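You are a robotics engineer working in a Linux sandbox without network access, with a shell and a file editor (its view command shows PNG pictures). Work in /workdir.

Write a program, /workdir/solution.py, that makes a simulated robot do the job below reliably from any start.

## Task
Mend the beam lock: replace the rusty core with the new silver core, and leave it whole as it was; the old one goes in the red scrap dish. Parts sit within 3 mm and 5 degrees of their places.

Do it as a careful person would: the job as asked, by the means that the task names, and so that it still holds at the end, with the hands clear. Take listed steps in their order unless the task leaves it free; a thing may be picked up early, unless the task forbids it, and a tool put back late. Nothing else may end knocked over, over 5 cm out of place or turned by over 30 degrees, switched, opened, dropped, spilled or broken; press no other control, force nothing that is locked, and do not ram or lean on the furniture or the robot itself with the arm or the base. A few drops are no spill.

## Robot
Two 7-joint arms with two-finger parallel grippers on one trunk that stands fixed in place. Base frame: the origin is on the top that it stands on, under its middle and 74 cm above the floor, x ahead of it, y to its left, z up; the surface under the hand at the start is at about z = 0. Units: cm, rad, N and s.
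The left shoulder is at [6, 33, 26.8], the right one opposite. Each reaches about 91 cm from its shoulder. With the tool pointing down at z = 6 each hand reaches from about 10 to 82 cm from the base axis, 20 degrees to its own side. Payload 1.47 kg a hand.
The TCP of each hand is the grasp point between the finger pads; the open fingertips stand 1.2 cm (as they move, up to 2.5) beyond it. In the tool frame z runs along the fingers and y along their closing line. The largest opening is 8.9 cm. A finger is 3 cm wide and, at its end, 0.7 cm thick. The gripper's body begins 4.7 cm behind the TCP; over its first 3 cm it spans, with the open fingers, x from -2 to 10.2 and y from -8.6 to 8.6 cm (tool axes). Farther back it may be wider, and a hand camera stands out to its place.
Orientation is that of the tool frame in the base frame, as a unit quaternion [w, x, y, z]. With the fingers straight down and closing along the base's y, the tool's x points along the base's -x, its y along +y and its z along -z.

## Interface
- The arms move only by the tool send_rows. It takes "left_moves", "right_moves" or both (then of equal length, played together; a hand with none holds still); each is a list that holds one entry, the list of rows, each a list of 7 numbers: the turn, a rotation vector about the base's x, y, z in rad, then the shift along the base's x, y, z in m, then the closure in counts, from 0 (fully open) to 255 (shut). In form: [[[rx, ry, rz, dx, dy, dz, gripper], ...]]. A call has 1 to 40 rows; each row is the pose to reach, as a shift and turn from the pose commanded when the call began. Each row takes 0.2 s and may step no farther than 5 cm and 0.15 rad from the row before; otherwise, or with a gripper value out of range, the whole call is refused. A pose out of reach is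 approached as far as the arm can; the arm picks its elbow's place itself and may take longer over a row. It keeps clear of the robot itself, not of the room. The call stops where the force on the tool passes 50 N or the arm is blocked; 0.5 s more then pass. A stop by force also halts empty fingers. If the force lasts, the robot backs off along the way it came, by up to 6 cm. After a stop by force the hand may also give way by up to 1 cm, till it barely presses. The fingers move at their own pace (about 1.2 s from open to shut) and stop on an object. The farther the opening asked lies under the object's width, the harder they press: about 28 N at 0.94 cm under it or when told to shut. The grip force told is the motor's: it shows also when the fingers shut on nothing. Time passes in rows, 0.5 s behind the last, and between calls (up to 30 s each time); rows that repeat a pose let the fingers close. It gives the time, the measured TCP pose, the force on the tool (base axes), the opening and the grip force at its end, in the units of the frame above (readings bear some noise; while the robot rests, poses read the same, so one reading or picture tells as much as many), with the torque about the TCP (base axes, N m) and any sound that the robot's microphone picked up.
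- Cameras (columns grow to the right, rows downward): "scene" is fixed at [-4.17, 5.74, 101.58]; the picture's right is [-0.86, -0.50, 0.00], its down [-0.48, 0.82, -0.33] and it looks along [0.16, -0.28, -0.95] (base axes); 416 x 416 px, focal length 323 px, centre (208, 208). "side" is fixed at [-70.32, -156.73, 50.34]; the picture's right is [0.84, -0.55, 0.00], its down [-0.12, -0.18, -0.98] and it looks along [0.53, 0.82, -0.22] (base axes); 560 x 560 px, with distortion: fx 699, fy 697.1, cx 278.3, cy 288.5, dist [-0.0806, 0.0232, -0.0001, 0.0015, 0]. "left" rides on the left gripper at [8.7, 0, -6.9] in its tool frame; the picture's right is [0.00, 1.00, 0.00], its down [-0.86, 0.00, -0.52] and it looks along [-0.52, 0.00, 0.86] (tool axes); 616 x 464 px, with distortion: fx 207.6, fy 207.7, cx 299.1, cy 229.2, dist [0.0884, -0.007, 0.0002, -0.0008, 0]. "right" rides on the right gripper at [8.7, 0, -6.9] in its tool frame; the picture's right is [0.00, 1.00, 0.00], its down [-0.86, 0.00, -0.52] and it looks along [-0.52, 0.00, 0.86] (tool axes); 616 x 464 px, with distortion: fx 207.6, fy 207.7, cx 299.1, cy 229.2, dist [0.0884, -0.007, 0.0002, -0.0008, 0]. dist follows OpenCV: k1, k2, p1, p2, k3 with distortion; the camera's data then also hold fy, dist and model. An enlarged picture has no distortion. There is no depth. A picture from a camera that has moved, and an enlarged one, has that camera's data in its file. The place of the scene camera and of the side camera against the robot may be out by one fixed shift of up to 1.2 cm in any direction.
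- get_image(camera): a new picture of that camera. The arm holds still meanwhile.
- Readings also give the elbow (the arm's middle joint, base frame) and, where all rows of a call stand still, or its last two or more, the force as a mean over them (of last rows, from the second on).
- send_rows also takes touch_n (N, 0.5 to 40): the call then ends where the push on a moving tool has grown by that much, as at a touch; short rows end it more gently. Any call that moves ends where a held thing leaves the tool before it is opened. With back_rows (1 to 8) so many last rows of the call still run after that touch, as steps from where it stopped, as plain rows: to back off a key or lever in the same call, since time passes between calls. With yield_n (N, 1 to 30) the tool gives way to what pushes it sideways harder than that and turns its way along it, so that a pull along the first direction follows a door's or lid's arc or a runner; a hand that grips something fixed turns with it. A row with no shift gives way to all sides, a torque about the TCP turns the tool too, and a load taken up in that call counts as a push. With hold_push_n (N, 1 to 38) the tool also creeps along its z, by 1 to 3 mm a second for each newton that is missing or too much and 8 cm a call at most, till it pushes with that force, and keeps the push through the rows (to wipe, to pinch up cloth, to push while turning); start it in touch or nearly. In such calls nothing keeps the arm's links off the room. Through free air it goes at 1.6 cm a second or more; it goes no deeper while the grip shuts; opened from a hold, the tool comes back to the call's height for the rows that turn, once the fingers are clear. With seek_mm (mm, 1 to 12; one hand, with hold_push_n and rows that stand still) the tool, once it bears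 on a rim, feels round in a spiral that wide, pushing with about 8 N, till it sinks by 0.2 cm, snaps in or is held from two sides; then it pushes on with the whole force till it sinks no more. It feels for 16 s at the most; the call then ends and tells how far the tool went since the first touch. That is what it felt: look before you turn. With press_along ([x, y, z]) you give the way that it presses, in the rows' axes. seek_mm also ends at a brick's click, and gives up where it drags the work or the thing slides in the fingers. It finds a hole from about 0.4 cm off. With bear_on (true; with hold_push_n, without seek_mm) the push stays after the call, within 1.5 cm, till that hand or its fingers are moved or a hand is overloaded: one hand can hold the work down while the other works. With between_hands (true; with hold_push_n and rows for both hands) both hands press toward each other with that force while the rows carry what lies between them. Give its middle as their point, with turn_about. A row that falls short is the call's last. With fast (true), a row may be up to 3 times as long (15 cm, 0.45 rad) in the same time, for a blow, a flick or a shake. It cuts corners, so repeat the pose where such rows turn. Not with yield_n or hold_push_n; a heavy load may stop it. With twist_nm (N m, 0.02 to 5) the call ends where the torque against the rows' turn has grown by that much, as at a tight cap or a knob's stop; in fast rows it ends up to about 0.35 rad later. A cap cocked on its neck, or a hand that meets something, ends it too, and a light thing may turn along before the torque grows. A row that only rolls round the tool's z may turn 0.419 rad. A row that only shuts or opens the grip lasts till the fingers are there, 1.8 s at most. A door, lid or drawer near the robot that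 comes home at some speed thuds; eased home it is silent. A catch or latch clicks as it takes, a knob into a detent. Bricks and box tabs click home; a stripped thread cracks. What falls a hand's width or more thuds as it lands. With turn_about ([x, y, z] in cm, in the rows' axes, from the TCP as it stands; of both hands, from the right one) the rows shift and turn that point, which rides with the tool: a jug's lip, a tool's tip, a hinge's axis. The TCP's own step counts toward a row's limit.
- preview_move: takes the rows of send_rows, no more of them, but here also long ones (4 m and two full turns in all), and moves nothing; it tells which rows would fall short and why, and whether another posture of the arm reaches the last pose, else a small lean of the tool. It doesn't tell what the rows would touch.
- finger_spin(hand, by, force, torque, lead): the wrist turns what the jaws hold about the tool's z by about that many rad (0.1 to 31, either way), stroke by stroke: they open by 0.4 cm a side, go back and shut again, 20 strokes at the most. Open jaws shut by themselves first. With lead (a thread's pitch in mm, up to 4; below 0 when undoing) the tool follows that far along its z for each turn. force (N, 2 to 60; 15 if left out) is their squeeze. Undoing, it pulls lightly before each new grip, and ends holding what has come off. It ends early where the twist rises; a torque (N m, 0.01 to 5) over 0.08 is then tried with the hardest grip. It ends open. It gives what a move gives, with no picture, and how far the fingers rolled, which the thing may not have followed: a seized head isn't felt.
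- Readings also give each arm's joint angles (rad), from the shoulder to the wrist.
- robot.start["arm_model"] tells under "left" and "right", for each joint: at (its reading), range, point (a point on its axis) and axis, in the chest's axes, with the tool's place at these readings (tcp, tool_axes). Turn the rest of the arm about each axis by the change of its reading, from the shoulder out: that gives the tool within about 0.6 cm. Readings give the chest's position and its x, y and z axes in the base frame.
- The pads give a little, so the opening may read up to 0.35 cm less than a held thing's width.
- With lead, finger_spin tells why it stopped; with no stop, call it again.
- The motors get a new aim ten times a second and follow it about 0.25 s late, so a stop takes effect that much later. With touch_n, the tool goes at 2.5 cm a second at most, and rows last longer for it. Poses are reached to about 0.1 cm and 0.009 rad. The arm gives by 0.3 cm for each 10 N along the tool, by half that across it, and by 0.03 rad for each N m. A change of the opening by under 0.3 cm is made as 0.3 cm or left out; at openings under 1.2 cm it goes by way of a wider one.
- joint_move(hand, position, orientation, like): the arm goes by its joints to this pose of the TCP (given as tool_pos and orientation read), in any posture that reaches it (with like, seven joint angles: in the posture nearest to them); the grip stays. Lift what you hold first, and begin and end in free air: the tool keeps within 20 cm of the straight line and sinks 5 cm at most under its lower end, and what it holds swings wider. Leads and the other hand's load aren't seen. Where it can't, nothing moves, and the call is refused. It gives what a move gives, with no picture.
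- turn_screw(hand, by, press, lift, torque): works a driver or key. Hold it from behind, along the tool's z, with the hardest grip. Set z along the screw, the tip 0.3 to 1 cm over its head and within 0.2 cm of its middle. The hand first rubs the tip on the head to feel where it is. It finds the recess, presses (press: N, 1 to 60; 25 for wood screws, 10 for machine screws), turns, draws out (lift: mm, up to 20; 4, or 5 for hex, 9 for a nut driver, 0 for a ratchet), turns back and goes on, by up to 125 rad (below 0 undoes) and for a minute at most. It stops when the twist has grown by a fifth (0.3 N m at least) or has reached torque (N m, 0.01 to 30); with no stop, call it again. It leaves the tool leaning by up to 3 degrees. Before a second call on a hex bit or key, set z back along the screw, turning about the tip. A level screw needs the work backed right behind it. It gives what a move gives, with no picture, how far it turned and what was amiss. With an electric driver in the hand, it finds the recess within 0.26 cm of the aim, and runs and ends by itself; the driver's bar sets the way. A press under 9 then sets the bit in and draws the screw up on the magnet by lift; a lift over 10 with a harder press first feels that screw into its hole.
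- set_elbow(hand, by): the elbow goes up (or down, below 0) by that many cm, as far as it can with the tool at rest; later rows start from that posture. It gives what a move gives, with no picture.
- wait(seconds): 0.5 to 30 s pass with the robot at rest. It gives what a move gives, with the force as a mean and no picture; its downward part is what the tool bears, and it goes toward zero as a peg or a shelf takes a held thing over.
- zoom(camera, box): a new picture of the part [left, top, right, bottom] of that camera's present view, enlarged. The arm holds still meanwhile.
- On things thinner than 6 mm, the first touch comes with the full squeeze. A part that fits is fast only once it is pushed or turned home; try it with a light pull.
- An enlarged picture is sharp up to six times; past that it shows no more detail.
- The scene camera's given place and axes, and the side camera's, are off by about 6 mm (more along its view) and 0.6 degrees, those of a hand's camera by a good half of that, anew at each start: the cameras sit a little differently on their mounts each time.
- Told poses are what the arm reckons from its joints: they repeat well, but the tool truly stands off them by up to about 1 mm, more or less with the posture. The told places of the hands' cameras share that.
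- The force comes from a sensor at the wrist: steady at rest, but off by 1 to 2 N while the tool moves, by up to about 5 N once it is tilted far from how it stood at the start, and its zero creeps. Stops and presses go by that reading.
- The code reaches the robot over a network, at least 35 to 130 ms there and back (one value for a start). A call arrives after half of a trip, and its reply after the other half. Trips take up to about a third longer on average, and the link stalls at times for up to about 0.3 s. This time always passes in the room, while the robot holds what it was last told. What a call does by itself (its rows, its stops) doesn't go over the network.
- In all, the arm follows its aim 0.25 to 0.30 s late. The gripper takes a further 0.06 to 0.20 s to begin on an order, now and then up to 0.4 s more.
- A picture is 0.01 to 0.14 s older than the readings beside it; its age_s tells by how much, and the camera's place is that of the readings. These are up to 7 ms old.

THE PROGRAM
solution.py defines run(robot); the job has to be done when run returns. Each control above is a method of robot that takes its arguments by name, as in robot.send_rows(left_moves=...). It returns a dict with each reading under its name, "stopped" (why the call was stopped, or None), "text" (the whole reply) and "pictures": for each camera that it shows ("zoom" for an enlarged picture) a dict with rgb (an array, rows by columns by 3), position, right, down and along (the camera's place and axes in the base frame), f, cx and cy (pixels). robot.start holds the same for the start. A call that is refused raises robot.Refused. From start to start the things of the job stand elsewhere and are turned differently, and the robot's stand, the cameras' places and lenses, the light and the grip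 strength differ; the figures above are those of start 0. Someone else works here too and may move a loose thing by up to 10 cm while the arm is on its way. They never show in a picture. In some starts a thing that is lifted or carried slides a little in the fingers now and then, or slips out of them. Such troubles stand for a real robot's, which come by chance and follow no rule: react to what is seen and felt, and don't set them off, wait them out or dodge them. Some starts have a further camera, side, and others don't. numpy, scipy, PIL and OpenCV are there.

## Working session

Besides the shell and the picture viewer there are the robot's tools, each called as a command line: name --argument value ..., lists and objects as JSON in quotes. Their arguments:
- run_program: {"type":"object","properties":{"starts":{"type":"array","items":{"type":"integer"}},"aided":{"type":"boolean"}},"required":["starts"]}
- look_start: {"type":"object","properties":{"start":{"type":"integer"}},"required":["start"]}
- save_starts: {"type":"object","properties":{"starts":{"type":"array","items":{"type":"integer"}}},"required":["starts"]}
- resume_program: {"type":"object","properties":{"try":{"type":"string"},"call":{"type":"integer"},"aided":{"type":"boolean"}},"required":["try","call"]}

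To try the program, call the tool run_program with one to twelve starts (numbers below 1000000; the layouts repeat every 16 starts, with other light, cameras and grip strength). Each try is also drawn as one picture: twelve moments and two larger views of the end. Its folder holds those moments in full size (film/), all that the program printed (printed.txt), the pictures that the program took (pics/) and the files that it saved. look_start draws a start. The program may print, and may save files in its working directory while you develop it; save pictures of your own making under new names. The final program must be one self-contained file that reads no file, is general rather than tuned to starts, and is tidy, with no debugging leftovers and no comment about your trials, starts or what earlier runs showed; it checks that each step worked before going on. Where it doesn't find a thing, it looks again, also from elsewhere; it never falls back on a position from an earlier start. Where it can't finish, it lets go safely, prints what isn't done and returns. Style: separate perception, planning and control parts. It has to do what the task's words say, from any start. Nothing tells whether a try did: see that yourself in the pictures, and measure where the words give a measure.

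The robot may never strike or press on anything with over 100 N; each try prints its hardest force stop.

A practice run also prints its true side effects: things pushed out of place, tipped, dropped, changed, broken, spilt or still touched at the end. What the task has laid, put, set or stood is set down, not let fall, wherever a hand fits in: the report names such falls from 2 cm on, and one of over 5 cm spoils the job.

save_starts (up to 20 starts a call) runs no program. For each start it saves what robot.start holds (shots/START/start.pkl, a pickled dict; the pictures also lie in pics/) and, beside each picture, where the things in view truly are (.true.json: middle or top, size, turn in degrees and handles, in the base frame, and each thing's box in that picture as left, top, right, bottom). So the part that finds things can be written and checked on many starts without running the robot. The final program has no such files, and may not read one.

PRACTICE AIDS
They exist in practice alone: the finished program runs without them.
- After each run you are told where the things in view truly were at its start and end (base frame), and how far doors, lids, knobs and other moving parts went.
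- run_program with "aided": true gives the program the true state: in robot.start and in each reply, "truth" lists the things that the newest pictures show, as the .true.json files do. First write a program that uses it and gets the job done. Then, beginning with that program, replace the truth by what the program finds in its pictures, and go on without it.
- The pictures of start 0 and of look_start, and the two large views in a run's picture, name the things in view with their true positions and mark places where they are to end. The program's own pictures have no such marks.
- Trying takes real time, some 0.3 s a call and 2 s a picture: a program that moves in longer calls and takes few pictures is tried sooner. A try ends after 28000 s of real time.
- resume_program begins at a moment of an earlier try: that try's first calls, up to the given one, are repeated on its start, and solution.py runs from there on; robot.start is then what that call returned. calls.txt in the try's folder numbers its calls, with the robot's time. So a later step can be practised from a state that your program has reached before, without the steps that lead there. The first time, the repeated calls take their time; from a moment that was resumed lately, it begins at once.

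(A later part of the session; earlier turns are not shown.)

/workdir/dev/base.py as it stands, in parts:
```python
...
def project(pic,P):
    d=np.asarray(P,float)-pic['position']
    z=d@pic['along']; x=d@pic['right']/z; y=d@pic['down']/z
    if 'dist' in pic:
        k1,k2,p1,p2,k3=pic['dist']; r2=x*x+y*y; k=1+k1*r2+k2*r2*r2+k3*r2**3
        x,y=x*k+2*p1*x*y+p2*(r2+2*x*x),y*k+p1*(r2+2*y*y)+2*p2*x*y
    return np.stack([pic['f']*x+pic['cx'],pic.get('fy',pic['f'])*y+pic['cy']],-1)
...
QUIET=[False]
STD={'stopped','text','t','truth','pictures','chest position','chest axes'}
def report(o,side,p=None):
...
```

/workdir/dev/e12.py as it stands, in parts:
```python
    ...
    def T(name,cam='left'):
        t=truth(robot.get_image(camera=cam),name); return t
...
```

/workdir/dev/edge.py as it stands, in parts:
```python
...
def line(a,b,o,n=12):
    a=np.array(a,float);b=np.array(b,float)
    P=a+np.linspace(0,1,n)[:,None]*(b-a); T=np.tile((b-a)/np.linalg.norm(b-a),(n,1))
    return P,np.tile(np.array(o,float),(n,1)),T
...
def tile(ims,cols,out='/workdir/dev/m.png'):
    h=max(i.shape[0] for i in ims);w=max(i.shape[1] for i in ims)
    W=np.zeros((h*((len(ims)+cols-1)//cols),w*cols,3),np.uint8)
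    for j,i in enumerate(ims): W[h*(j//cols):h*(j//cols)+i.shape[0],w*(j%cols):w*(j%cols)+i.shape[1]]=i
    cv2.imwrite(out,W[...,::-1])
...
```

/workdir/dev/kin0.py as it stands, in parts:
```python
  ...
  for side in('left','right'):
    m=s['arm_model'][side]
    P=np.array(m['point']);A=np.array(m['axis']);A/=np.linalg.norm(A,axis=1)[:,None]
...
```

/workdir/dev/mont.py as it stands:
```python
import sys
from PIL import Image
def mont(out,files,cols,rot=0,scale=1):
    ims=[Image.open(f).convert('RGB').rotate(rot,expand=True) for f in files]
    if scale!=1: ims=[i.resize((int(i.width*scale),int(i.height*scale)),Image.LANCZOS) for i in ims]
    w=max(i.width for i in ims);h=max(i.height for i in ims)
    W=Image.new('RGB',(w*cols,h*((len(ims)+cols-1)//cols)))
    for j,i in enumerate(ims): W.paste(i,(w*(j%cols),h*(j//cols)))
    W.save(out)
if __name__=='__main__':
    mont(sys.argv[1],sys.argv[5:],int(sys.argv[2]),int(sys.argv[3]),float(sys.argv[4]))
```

View /workdir/dev/m.png

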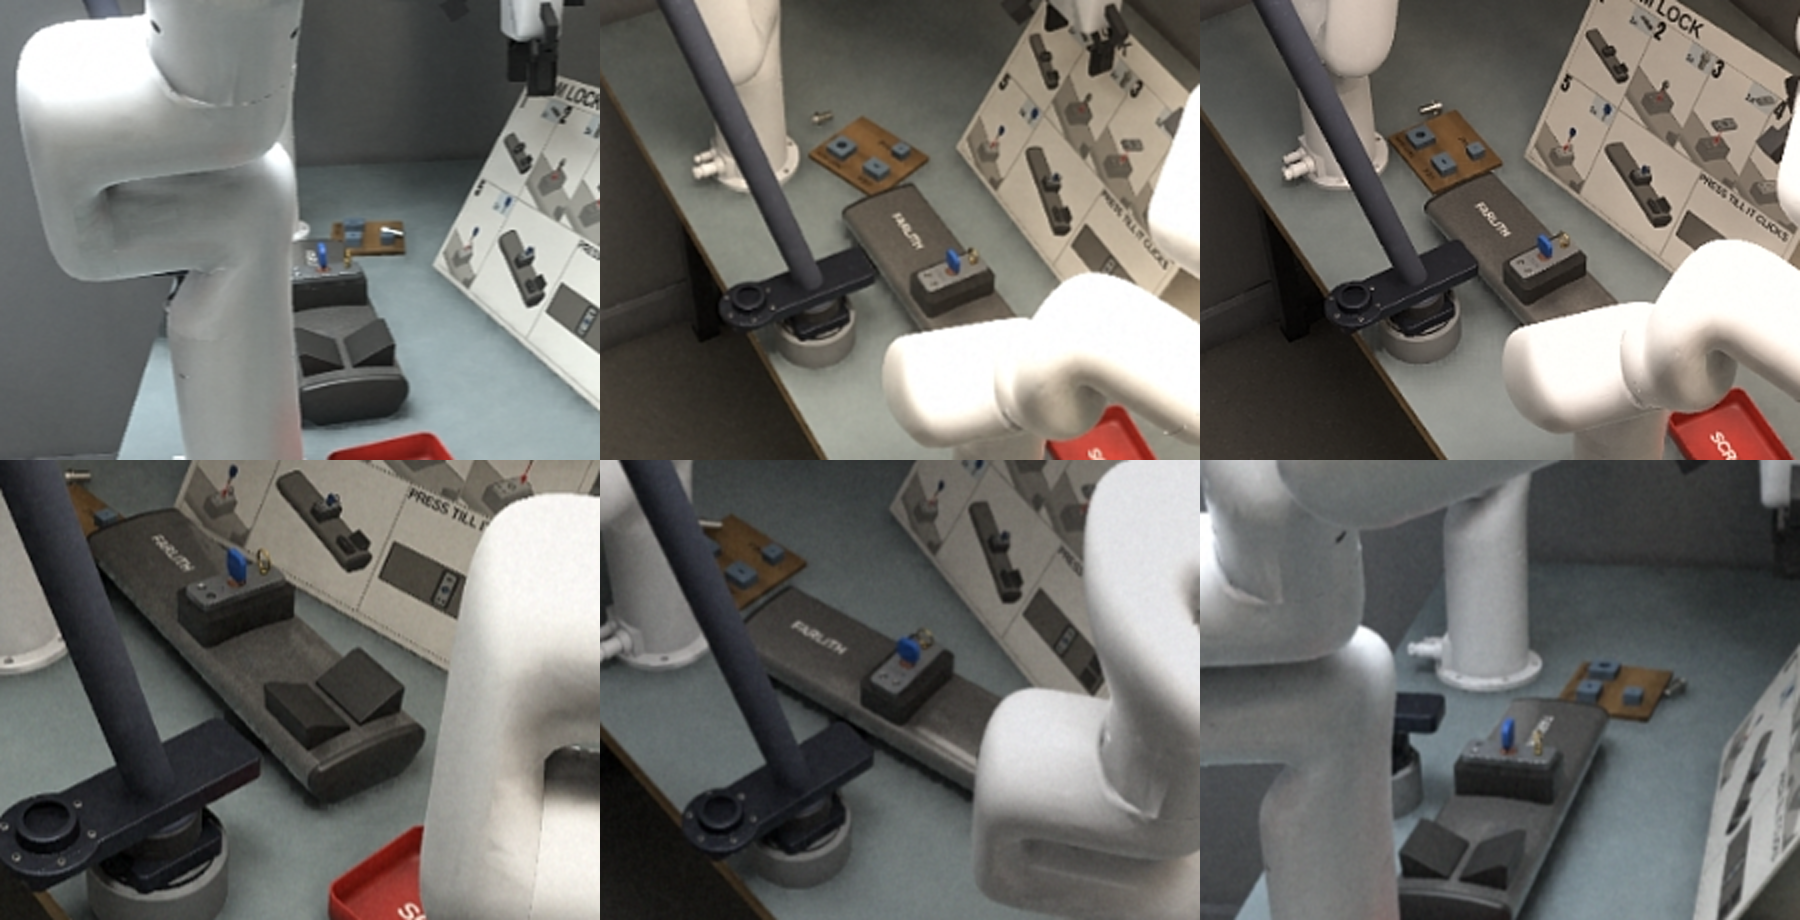

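```bash
mkdir -p /workdir/src; cd /workdir; cat > src/a_head.py <<'E'
"""Replaces the rusty core of the beam lock with the new silver one.

Parts: geometry, perception, planning, control, and the job that joins them.
Lengths are in cm, angles in rad unless a name says degrees, forces in N.
"""
import itertools
from dataclasses import dataclass, field

import cv2
import numpy as np
from scipy.optimize import least_squares
from scipy.spatial.transform import Rotation

# =============================================================================
# Geometry
# =============================================================================

X, Y, UP = np.eye(3)
DOWN = np.diag([-1.0, 1.0, -1.0])       # the tool with its fingers straight down
SIDES = ("left", "right")
FULL_OPENING = 8.88


class Failure(Exception):
    """A step that could not be done."""


def unit(v):
    return np.asarray(v, float) / np.linalg.norm(v, axis=-1, keepdims=True)


def spin(axis, angle):
    """Rotation matrices about one axis, for one angle or for many."""
    return Rotation.from_rotvec(np.multiply.outer(angle, axis)).as_matrix()


def rotvec(rot):
    return Rotation.from_matrix(rot).as_rotvec()


class Pose:
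    """A frame: its origin and its axes (the columns of rot)."""

    def __init__(self, pos=(0, 0, 0), rot=np.eye(3)):
        self.pos, self.rot = np.array(pos, float), np.array(rot, float)

    @staticmethod
    def level(x, y, z, yaw):
        return Pose([x, y, z], spin(UP, yaw))

    @property
    def yaw(self):
        return np.arctan2(self.rot[1, 0], self.rot[0, 0])

    def __call__(self, points):
        return np.asarray(points, float) @ self.rot.T + self.pos

    def __matmul__(self, other):
        return Pose(self(other.pos), self.rot @ other.rot)

    def inverse(self):
        return Pose(-self.pos @ self.rot, self.rot.T)

    def local(self, points):
        return (np.asarray(points, float) - self.pos) @ self.rot

    def shifted(self, by):
        return Pose(self.pos + by, self.rot)

    def turned(self, axis, angle):
        """This frame, turned about one of its own axes."""
        return Pose(self.pos, self.rot @ spin(axis, angle))

    def gap(self, other):
        """Distance and angle to another frame."""
        return np.linalg.norm(self.pos - other.pos), np.linalg.norm(rotvec(self.rot.T @ other.rot))


def fingertip(opening):
    """How far the fingertips stand beyond the TCP at an opening."""
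    return np.sqrt(5.5 ** 2 - (opening / 2 - 0.8935) ** 2) - 2.969
E
cat > src/c_plan.py <<'E'


# =============================================================================
# Planning
# =============================================================================

# The arm stretched upward, from its shoulder: a point on each joint's axis, and the TCP.
JOINT_POINTS = np.array([[0, 0, 0], [0, 0, 0], [0, 0, 0], [5.25, 0, 29.3],
                         [-2.5, 0, 63.55], [-2.5, 0, 63.55], [-10.1, 0, 73.25]])
STRETCHED_TOOL = Pose([-10.1, 0, 88.23], np.diag([-1.0, -1.0, 1.0]))

# Balls that cover the stretched arm: joints before it, x, y, z, radius.
ARM_BALLS = np.array(
    [[0, 0, 0, z, 5.2] for z in (-24, -20, -16, -12)]
    + [[1, 0, 0, -8, 5.2], [1, 0, 0, -4, 5.2], [1, 0, 0, 0, 5.2], [1, 0, 4, 0, 5.2]]
    + [[2, 0, 8, 0, 5.5], [2, 0, 9, 5, 5.2], [2, 0, 8, 10, 5.2], [2, 0, 4, 13, 5.2], [2, 0, 0, 16, 5.2]]
    + [[3, 0, 0, 21, 5], [3, 3, 0, 25, 5], [3, 5.25, 0, 29.3, 5], [3, 5.25, -3, 29.3, 5]]
    + [[4, 5.25, -7, 29.3, 5], [4, 2, -7, 34, 4.8], [4, -1, -5, 39, 4.8], [4, -2.5, -1, 43, 4.6]]
    + [[5, -2.5, 0, 48, 4.4], [5, -2.5, 2, 53, 4.4], [5, -2.5, 5, 58, 4.4], [5, -2.5, 6, 63.55, 4.4]]
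    + [[6, -2.5, 0, 63.55, 4.4], [6, -6.3, 0, 63.55, 4.4], [6, -10.1, 0, 63.55, 4.4], [6, -10.1, 0, 68, 4.3]])

# Balls that cover the gripper's body and its camera, in the tool frame: x, y, z, radius.
HAND_BALLS = np.array([[0, 0, -15.5, 4.2], [0, 0, -12, 4.2], [0, -1.5, -9, 3.6], [0, 1.5, -9, 3.6],
                       [5, 0, -10, 2.6], [8.5, -1.6, -7.7, 2.3], [8.5, 1.6, -7.7, 2.3]])


def finger_balls(opening):
    """Balls that cover the two fingers and their links, in the tool frame."""
    half, tip = opening / 2, fingertip(opening)
    one = [[0, 3.2 + 0.35 * half, -6, 2.0], [0, 1.9 + 0.85 * half, tip - 5.2, 1.9], [0, half + 0.6, tip - 3, 1.5]]
    one += [[x, half + 0.35, tip - 0.6, 0.6] for x in (-1, 0, 1)]
    return np.vstack([one, np.multiply(one, [1, -1, 1, 1])])


class Kinematics:
    """Forward and inverse kinematics of one arm."""

    def __init__(self, start, side):
        model = start["arm_model"][side]
        self.shoulder = np.add(start["chest position"], model["point"][0])
        self.sense = np.sign(model["axis"][0][2])
        self.axes = [Y if k % 2 else UP * self.sense for k in range(7)]
        self.low, self.high = np.array(model["range"]).T

    def frames(self, joints):
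        """How each link has moved from the stretched arm, for many postures: turns and shifts."""
        joints = np.atleast_2d(joints)
        turns, shifts = [np.tile(np.eye(3), (len(joints), 1, 1))], [np.tile(self.shoulder, (len(joints), 1))]
        for axis, point, angle in zip(self.axes, JOINT_POINTS, joints.T):
            turn = turns[-1] @ spin(axis, angle)
            shifts.append(shifts[-1] + turns[-1] @ point - turn @ point)
            turns.append(turn)
        return np.stack(turns, 1), np.stack(shifts, 1)

    def tool(self, joints):
        turns, shifts = self.frames(joints)
        return Pose(shifts[0, 7], turns[0, 7]) @ STRETCHED_TOOL

    def balls(self, joints, opening):
        """Centres (posture, ball, xyz), radii and links of the balls that cover the arm."""
        hand = np.vstack([HAND_BALLS, finger_balls(opening)])
        links = np.r_[ARM_BALLS[:, 0], np.full(len(hand), 7)].astype(int)
        points = np.vstack([ARM_BALLS[:, 1:4], STRETCHED_TOOL(hand[:, :3])])
        turns, shifts = self.frames(joints)
        centres = np.einsum("nbij,bj->nbi", turns[:, links], points) + shifts[:, links]
        return centres, np.r_[ARM_BALLS[:, 4], hand[:, 3]], links

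    def postures(self, pose, step=0.05):
        """All postures within the joints' ranges that reach a pose, sampled over the last joint."""
        q7 = np.arange(self.low[6], self.high[6], step)
        link6 = pose.rot @ STRETCHED_TOOL.rot.T @ spin(self.axes[6], -q7)
        reach = pose.pos + link6 @ (JOINT_POINTS[5] - STRETCHED_TOOL.pos) - self.shoulder
        upper, fore = JOINT_POINTS[3], JOINT_POINTS[5] - JOINT_POINTS[3]
        cosine = ((reach ** 2).sum(1) - upper @ upper - fore @ fore) / (2 * np.linalg.norm(upper) * np.linalg.norm(fore))
        keep = np.abs(cosine) < 1
        if not keep.any():
            return np.zeros((0, 7))
        q7, link6, along = q7[keep], link6[keep], unit(reach[keep])
        q4 = np.arccos(cosine[keep]) + np.arctan2(upper[0], upper[2]) - np.arctan2(fore[0], fore[2])
        bend = spin(Y, q4)
        own_along = unit(upper + bend @ fore)
        own_across = np.cross(Y, own_along)
        # The elbow swings about the line to the wrist until the forearm is square to joint 6.
        axis6 = link6[:, :, 1]
        lean = (axis6 * along).sum(1)
        first = axis6 - lean[:, None] * along
        size = np.linalg.norm(first, axis=1) + 1e-9
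        first /= size[:, None]
        cosine = -lean * (bend[:, :, 2] * own_along).sum(1) / (size * (bend[:, :, 2] * own_across).sum(1))
        sine = np.sqrt(np.maximum(1 - cosine ** 2, 0))
        found = []
        for swing, flip in itertools.product((1, -1), (1, -1)):
            across = cosine[:, None] * first + swing * sine[:, None] * np.cross(along, first)
            link3 = (np.stack([along, across, np.cross(along, across)], 2)
                     @ np.stack([own_along, own_across, np.cross(own_along, own_across)], 1))
            wrist = np.swapaxes(link3 @ bend, 1, 2) @ link6
            joints = np.c_[self.sense * np.arctan2(flip * link3[:, 1, 2], flip * link3[:, 0, 2]),
                           flip * np.arccos(np.clip(link3[:, 2, 2], -1, 1)),
                           self.sense * np.arctan2(flip * link3[:, 2, 1], -flip * link3[:, 2, 0]), q4,
                           self.sense * np.arctan2(-wrist[:, 0, 1], wrist[:, 1, 1]),
                           np.arctan2(-wrist[:, 2, 0], wrist[:, 2, 2]), q7]
            found.append(joints[(np.abs(cosine) <= 1) & (self.slack(joints) > 0)])
        return np.vstack(found)

    def slack(self, joints):
        """The least distance of any joint from an end of its range."""
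        return np.minimum(joints - self.low, self.high - joints).min(-1)
E
cat > dev/ov.py <<'E'
import sys,pickle; sys.path.insert(0,'/workdir/dev')
from base import project
exec(open('/workdir/src/a_head.py').read()+open('/workdir/src/c_plan.py').read())
def overlay(i,cam,scale=2,c=None):
    s=pickle.load(open(f'/workdir/shots/{i}/start.pkl','rb')); p=s['pictures'][cam]
    im=cv2.resize(p['rgb'],None,fx=scale,fy=scale,interpolation=cv2.INTER_CUBIC)
    for side in SIDES:
        K=Kinematics(s,side); q=np.array(s[side+'_joint angles'])
        t=K.tool(q); P=K.postures(t); 
        C,r,l=K.balls(q,8.88)
        for c_,r_,l_ in zip(C[0],r,l):
            u=project(p,c_)*scale; d=(c_-p['position'])@p['along']
            cv2.circle(im,(int(u[0]),int(u[1])),int(r_*p['f']/d*scale),[(255,0,0),(0,200,0),(0,0,255),(255,160,0)][l_%4],1)
    return im
if __name__=='__main__':
    s=pickle.load(open(f'/workdir/shots/0/start.pkl','rb'))
    for side in SIDES:
        K=Kinematics(s,side); q=np.array(s[side+'_joint angles']); t=K.tool(q); print(t.pos,s[side+'_tool_pos'])
        P=K.postures(t); print(len(P),max(max(K.tool(x).gap(t)) for x in P),np.abs(P-q).max(1).min())
    ims=[cv2.resize(overlay(int(a.split(':')[0]),a.split(':')[1]),(900,900)) for a in sys.argv[1:]]
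    cv2.imwrite('/workdir/dev/m.png',np.hstack(ims)[...,::-1])
E
python dev/ov.py 0:side 9:side
```

```text
[38.99233139 -3.51105255 29.69022724] [39.02, -3.54, 29.76]
130 7.566753922048543e-07 0.15055582058754724
[ 39.84519235 -48.52462158  36.58393565] [39.83, -48.5, 36.57]
142 1.0922125401268138e-07 0.012442368772160206
```

View /workdir/dev/m.png

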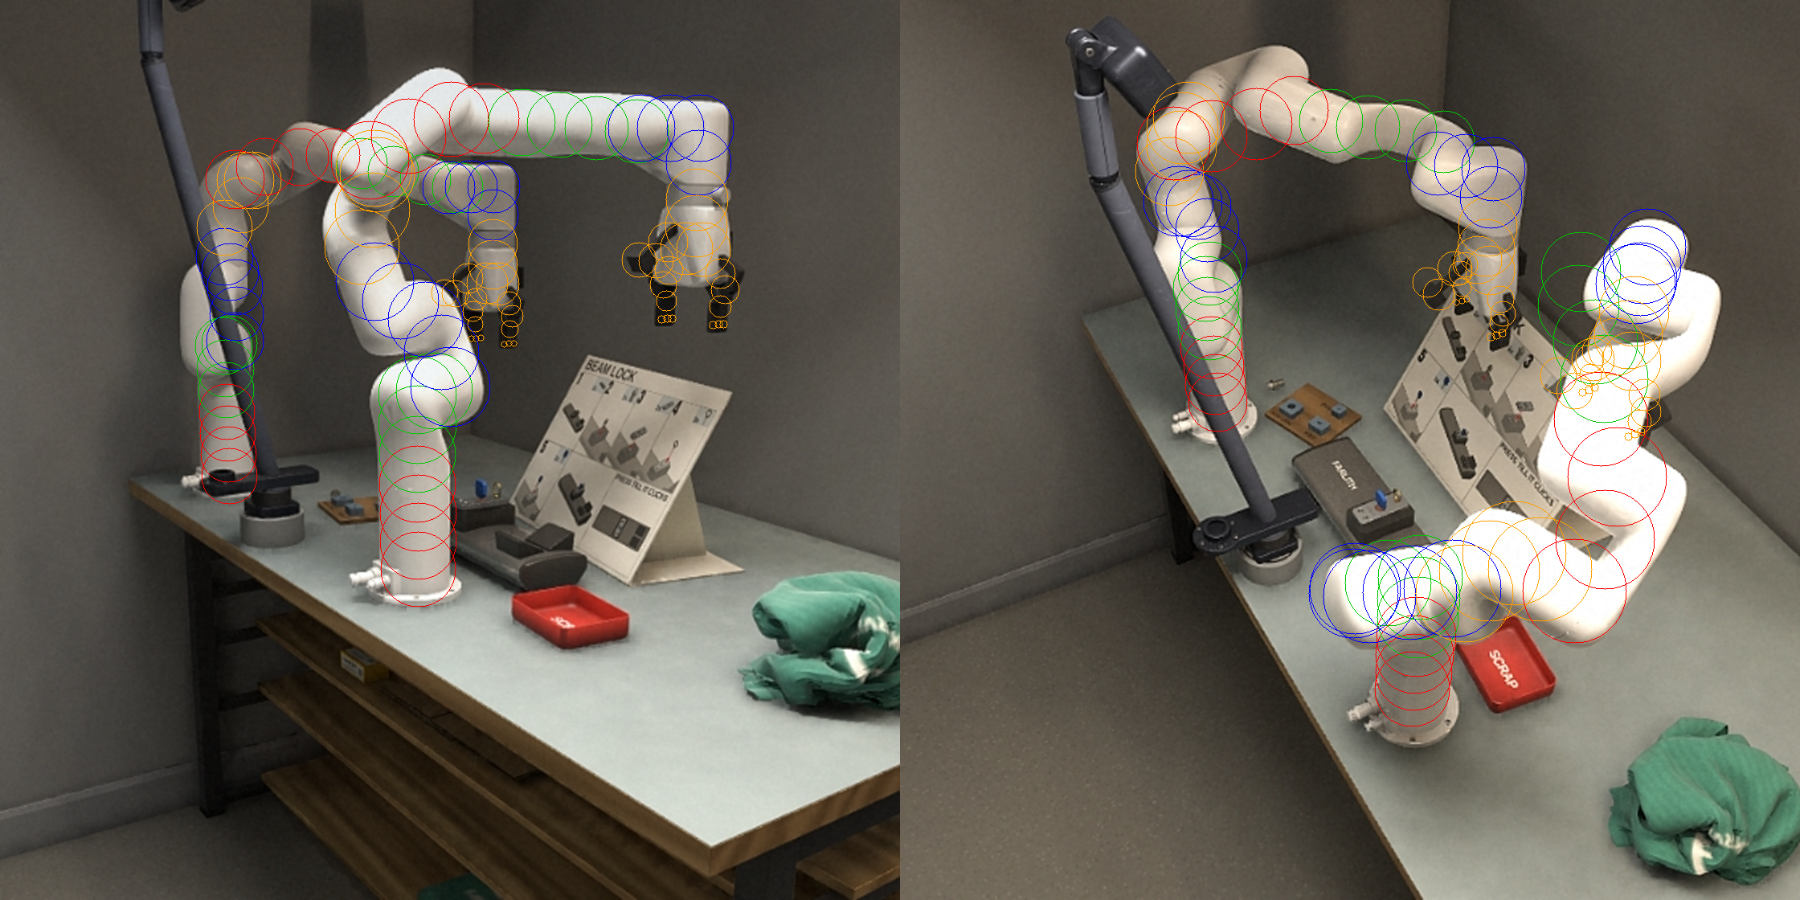

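```bash
cd /workdir; cat > dev/carve.py <<'E'
from ov import *
S=[pickle.load(open(f'/workdir/shots/{i}/start.pkl','rb')) for i in range(16)]
def masks(p):
    im=cv2.GaussianBlur(p['rgb'].astype(np.float32),(0,0),0.8); g=im.mean(2)
    white=np.percentile(g,97); warm=(im[...,0]-im[...,1])/(g+1); ref=np.median(warm[g>white*0.9])
    return ((g>0.42*white)&(abs(warm-ref)<0.06)).astype(np.float32),((g<0.42*white)&(im[...,2]>im[...,1]*1.06)).astype(np.float32)
M={(i,c):masks(s['pictures'][c]) for i,s in enumerate(S) for c in('scene','side')}
def samp(p,m,P):
    u=project(p,P); ok=(u[:,0]>0)&(u[:,0]<m.shape[1]-1)&(u[:,1]>0)&(u[:,1]<m.shape[0]-1)&((P-p['position'])@p['along']>5)
    v=np.zeros(len(P)); v[ok]=m[u[ok,1].round().astype(int),u[ok,0].round().astype(int)]; return v,ok
out=[]
for link,(z0,z1) in ((2,(-8,24)),(3,(12,44)),(4,(22,54)),(5,(42,74)),(6,(50,82))):
    xs=np.arange(-16,16.01,.5); zs=np.arange(z0,z1+.01,.5)
    G=np.stack(np.meshgrid(xs,xs,zs,indexing='ij'),-1); P=G.reshape(-1,3); acc=0;n=0
    for i,s in enumerate(S):
        for side in SIDES:
            K=Kinematics(s,side); T,h=K.frames(np.array(s[side+'_joint angles'])); W=P@T[0,link].T+h[0,link]
            for c in('scene','side'):
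                v,ok=samp(s['pictures'][c],M[i,c][0],W); acc=acc+v; n=n+ok
    V=(acc/np.maximum(n,1)).reshape(G.shape[:3]); col=[]
    for ax in(1,0):
        im=(np.clip((V.max(ax).T[::-1]-0.55)/0.35,0,1)*255).astype(np.uint8); im=cv2.cvtColor(cv2.resize(im,None,fx=5,fy=5),cv2.COLOR_GRAY2BGR)
        for b in ARM_BALLS[ARM_BALLS[:,0]==link]:
            cv2.circle(im,(int((b[2-ax]+16.25)*10),int((z1-b[3]+.25)*10)),int(b[4]*10),(0,0,255),1)
        for k in range(-15,16,5): cv2.putText(im,str(k),(int((k+16)*10)-5,320),0,0.35,(0,255,0))
        for k in range(z0+2,z1,5): cv2.putText(im,str(k),(0,int((z1-k)*10)+5),0,0.35,(0,255,0))
        cv2.putText(im,f"link{link} {'xy'[1-ax]}",(200,15),0,0.5,(0,255,255)); col.append(im)
    out.append(np.vstack(col))
cv2.imwrite('/workdir/dev/m.png',np.hstack(out))
E
cd dev; python carve.py
```

```text
(no output)
```

View /workdir/dev/m.png

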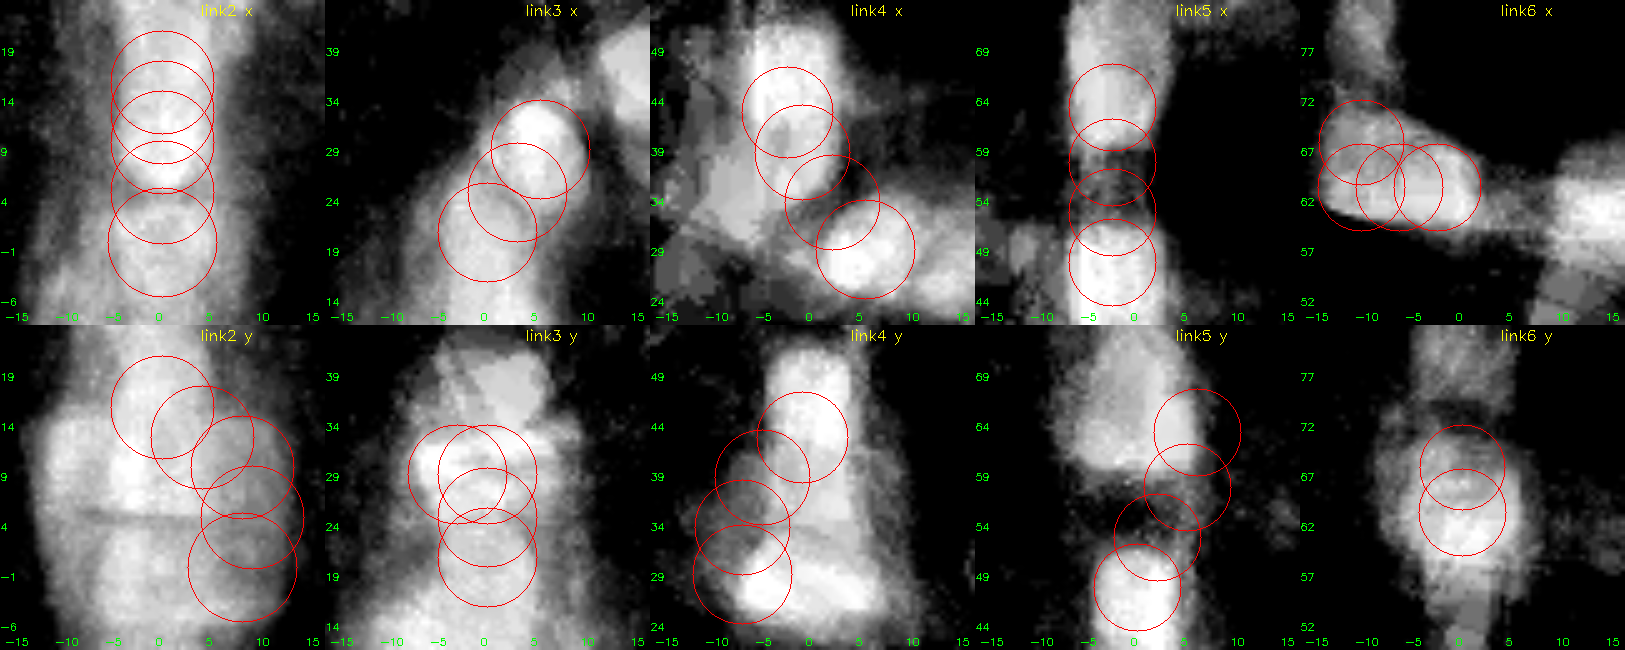

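```bash
cd /workdir/dev; sed -i 's/W=P@T\[0,link\].T+h\[0,link\]/W=(P*[1,K.sense,1])@T[0,link].T+h[0,link]/; s/(V.max(ax).T\[::-1\]-0.55)\/0.35/(V.max(ax).T[::-1]-0.5)\/0.35/' carve.py; python - <<'E'
s=open('/workdir/src/c_plan.py').read()
s=s.replace("points = np.vstack([ARM_BALLS[:, 1:4], STRETCHED_TOOL(hand[:, :3])])","points = np.vstack([ARM_BALLS[:, 1:4] * [1, self.sense, 1], STRETCHED_TOOL(hand[:, :3])])")
s=s.replace("# Balls that cover the stretched arm: joints before it, x, y, z, radius.","# Balls that cover the stretched right arm (the left is its mirror image): link, x, y, z, radius.")
open('/workdir/src/c_plan.py','w').write(s)
E
python carve.py; cp m.png m1.png; python ov.py 4:scene 9:side; python mont.py m2.png 1 0 1 m1.png m.png;  python -c "
from PIL import Image
a=Image.open('m1.png');b=Image.open('m.png');W=Image.new('RGB',(1800,1550));W.paste(a,(0,0));W.paste(b,(0,650));W.resize((1440,1240)).save('m.png')"
```

```text
[38.99233139 -3.51105255 29.69022724] [39.02, -3.54, 29.76]
130 7.566753922048543e-07 0.15055582058754724
[ 39.84519235 -48.52462158  36.58393565] [39.83, -48.5, 36.57]
142 1.0922125401268138e-07 0.012442368772160206
```

View /workdir/dev/m.png

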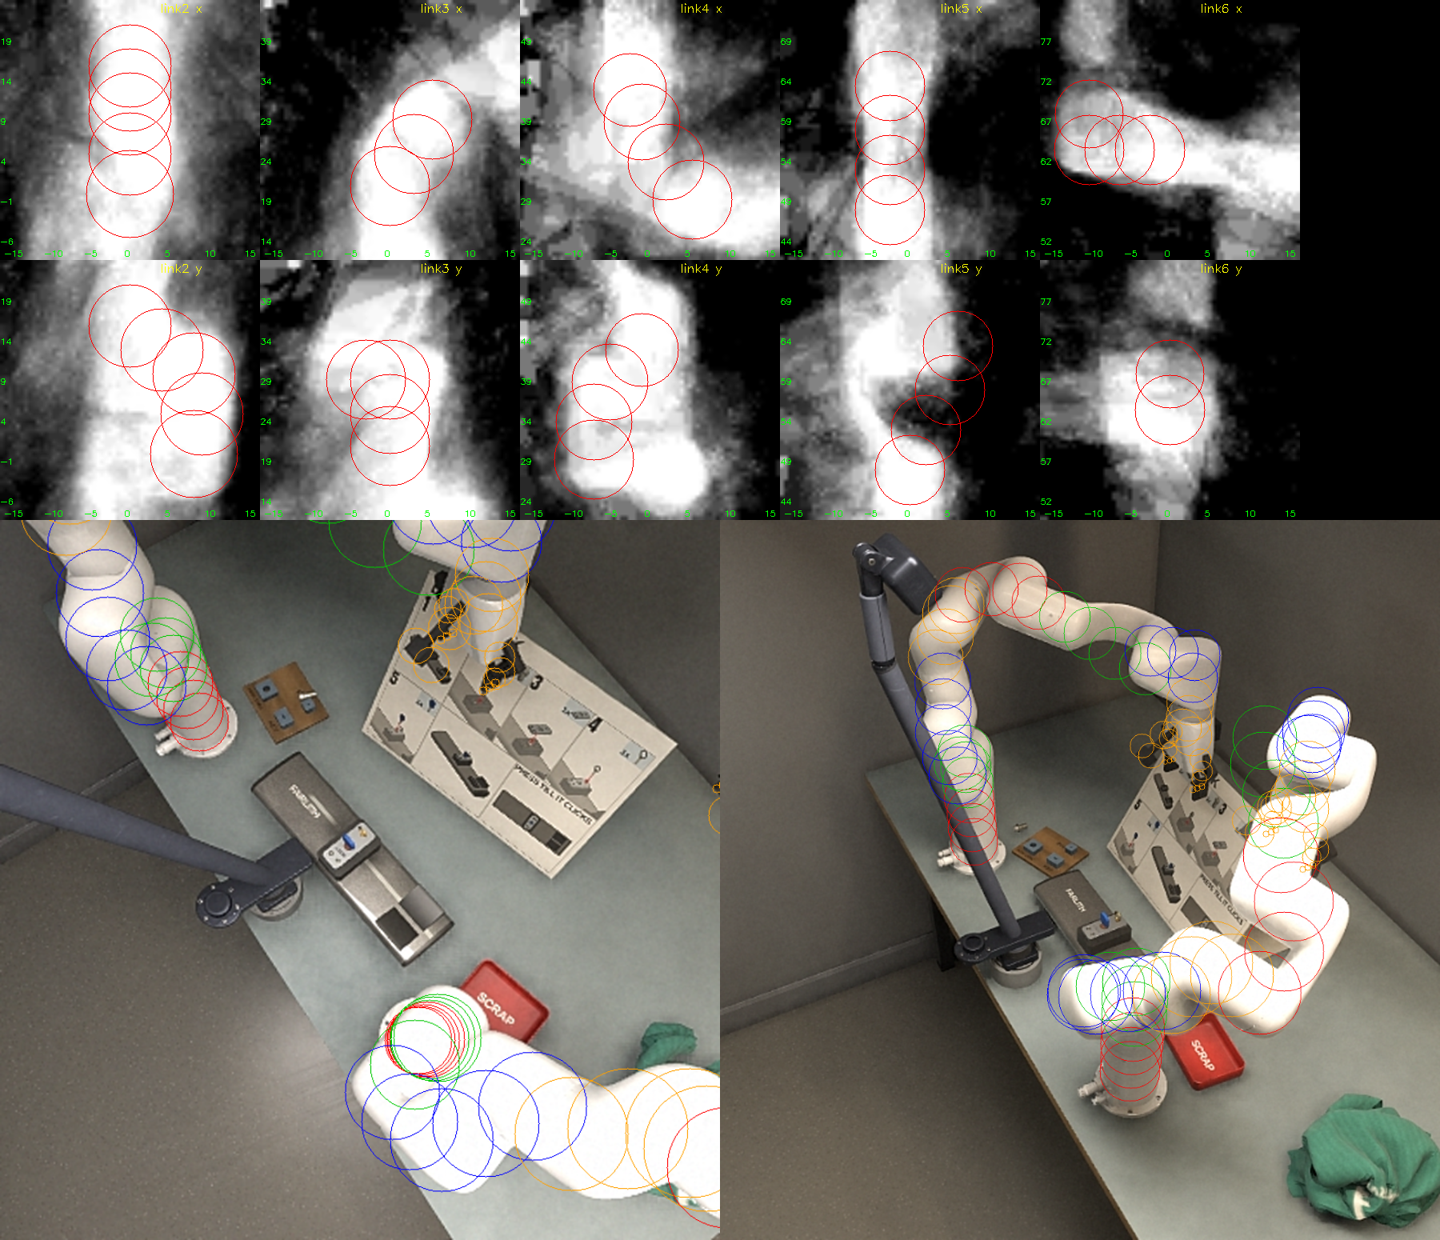

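```bash
cd /workdir/dev; python - <<'E'
import re
s=open('/workdir/src/c_plan.py').read()
a=s.index('ARM_BALLS = np.array('); b=s.index("# Balls that cover the gripper's")
s=s[:a]+'''ARM_BALLS = np.array(
    [[0, 0, 0, z, 5.2] for z in (-24, -20, -16, -12)]
    + [[1, 0, -0.5, -8, 5.2], [1, 0, -1, -4, 5.2], [1, 0, -1.5, 0, 5.4], [1, 0, 3, 0, 5.2]]
    + [[2, 0, 8, 0, 5.4], [2, 0, 8.3, 5, 5.2], [2, 0, 8.3, 10, 5.4], [2, 0, 3, 10, 5.2], [2, 0, -0.5, 10, 5.2],
       [2, 0, 0, 15, 5]]
    + [[3, 0, 0, 20, 5], [3, 2.5, 1.5, 25, 5], [3, 5.25, 3, 29.3, 5], [3, 5.25, -2, 29.3, 5]]
    + [[4, 5.25, -6.5, 29.3, 5], [4, 1.5, -7, 34, 4.6], [4, -2.5, -6.5, 38.5, 4.8], [4, -2.5, -0.5, 38.5, 4.8],
       [4, -2.5, 0, 43, 4.6]]
    + [[5, -2.5, 0, 48, 4.5], [5, -2.5, -3.5, 53, 3.6], [5, -2.5, -6, 58, 3.4], [5, -2.5, -5.5, 63.55, 4]]
    + [[6, -2.5, 1.5, 63.55, 4.4], [6, -6.3, 0.5, 64, 4.4], [6, -10.1, 0, 64.5, 4.4], [6, -10.1, 0, 68.5, 4.2]])

'''+s[b:]
open('/workdir/src/c_plan.py','w').write(s)
t=open('carve.py').read(); t=t[:t.index('out=[]')]
t+='''
xs=np.arange(-40,20.01,.5); ys=np.arange(-15,15.01,.5); zs=np.arange(0,100,.5)
G=np.stack(np.meshgrid(xs,ys,zs,indexing='ij'),-1); P=G.reshape(-1,3); acc=0;n=0
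for i,s in enumerate(S):
    for c in('scene','side'):
        v,ok=samp(s['pictures'][c],M[i,c][1],P); acc=acc+v; n=n+ok
V=(acc/np.maximum(n,4)).reshape(G.shape[:3]); col=[]
for ax,h in((1,xs),(0,ys)):
    im=(np.clip((V.max(ax).T[::-1]-0.2)/0.5,0,1)*255).astype(np.uint8); im=cv2.cvtColor(cv2.resize(im,None,fx=4,fy=4),cv2.COLOR_GRAY2BGR)
    for k in range(int(h[0]),int(h[-1]),5): cv2.putText(im,str(k),(int((k-h[0])*8)-3,795),0,0.35,(0,255,0)); cv2.line(im,(int((k-h[0])*8)+2,0),(int((k-h[0])*8)+2,785),(0,70,0))
    for k in range(0,100,10): cv2.putText(im,str(k),(0,int((100-k)*8)),0,0.35,(0,255,0)); cv2.line(im,(0,int((100-k)*8)),(900,int((100-k)*8)),(0,70,0))
    col.append(im)
cv2.imwrite('/workdir/dev/m.png',np.hstack(col))
'''
open('carve2.py','w').write(t)
E
python carve2.py
```

```text
(no output)
```

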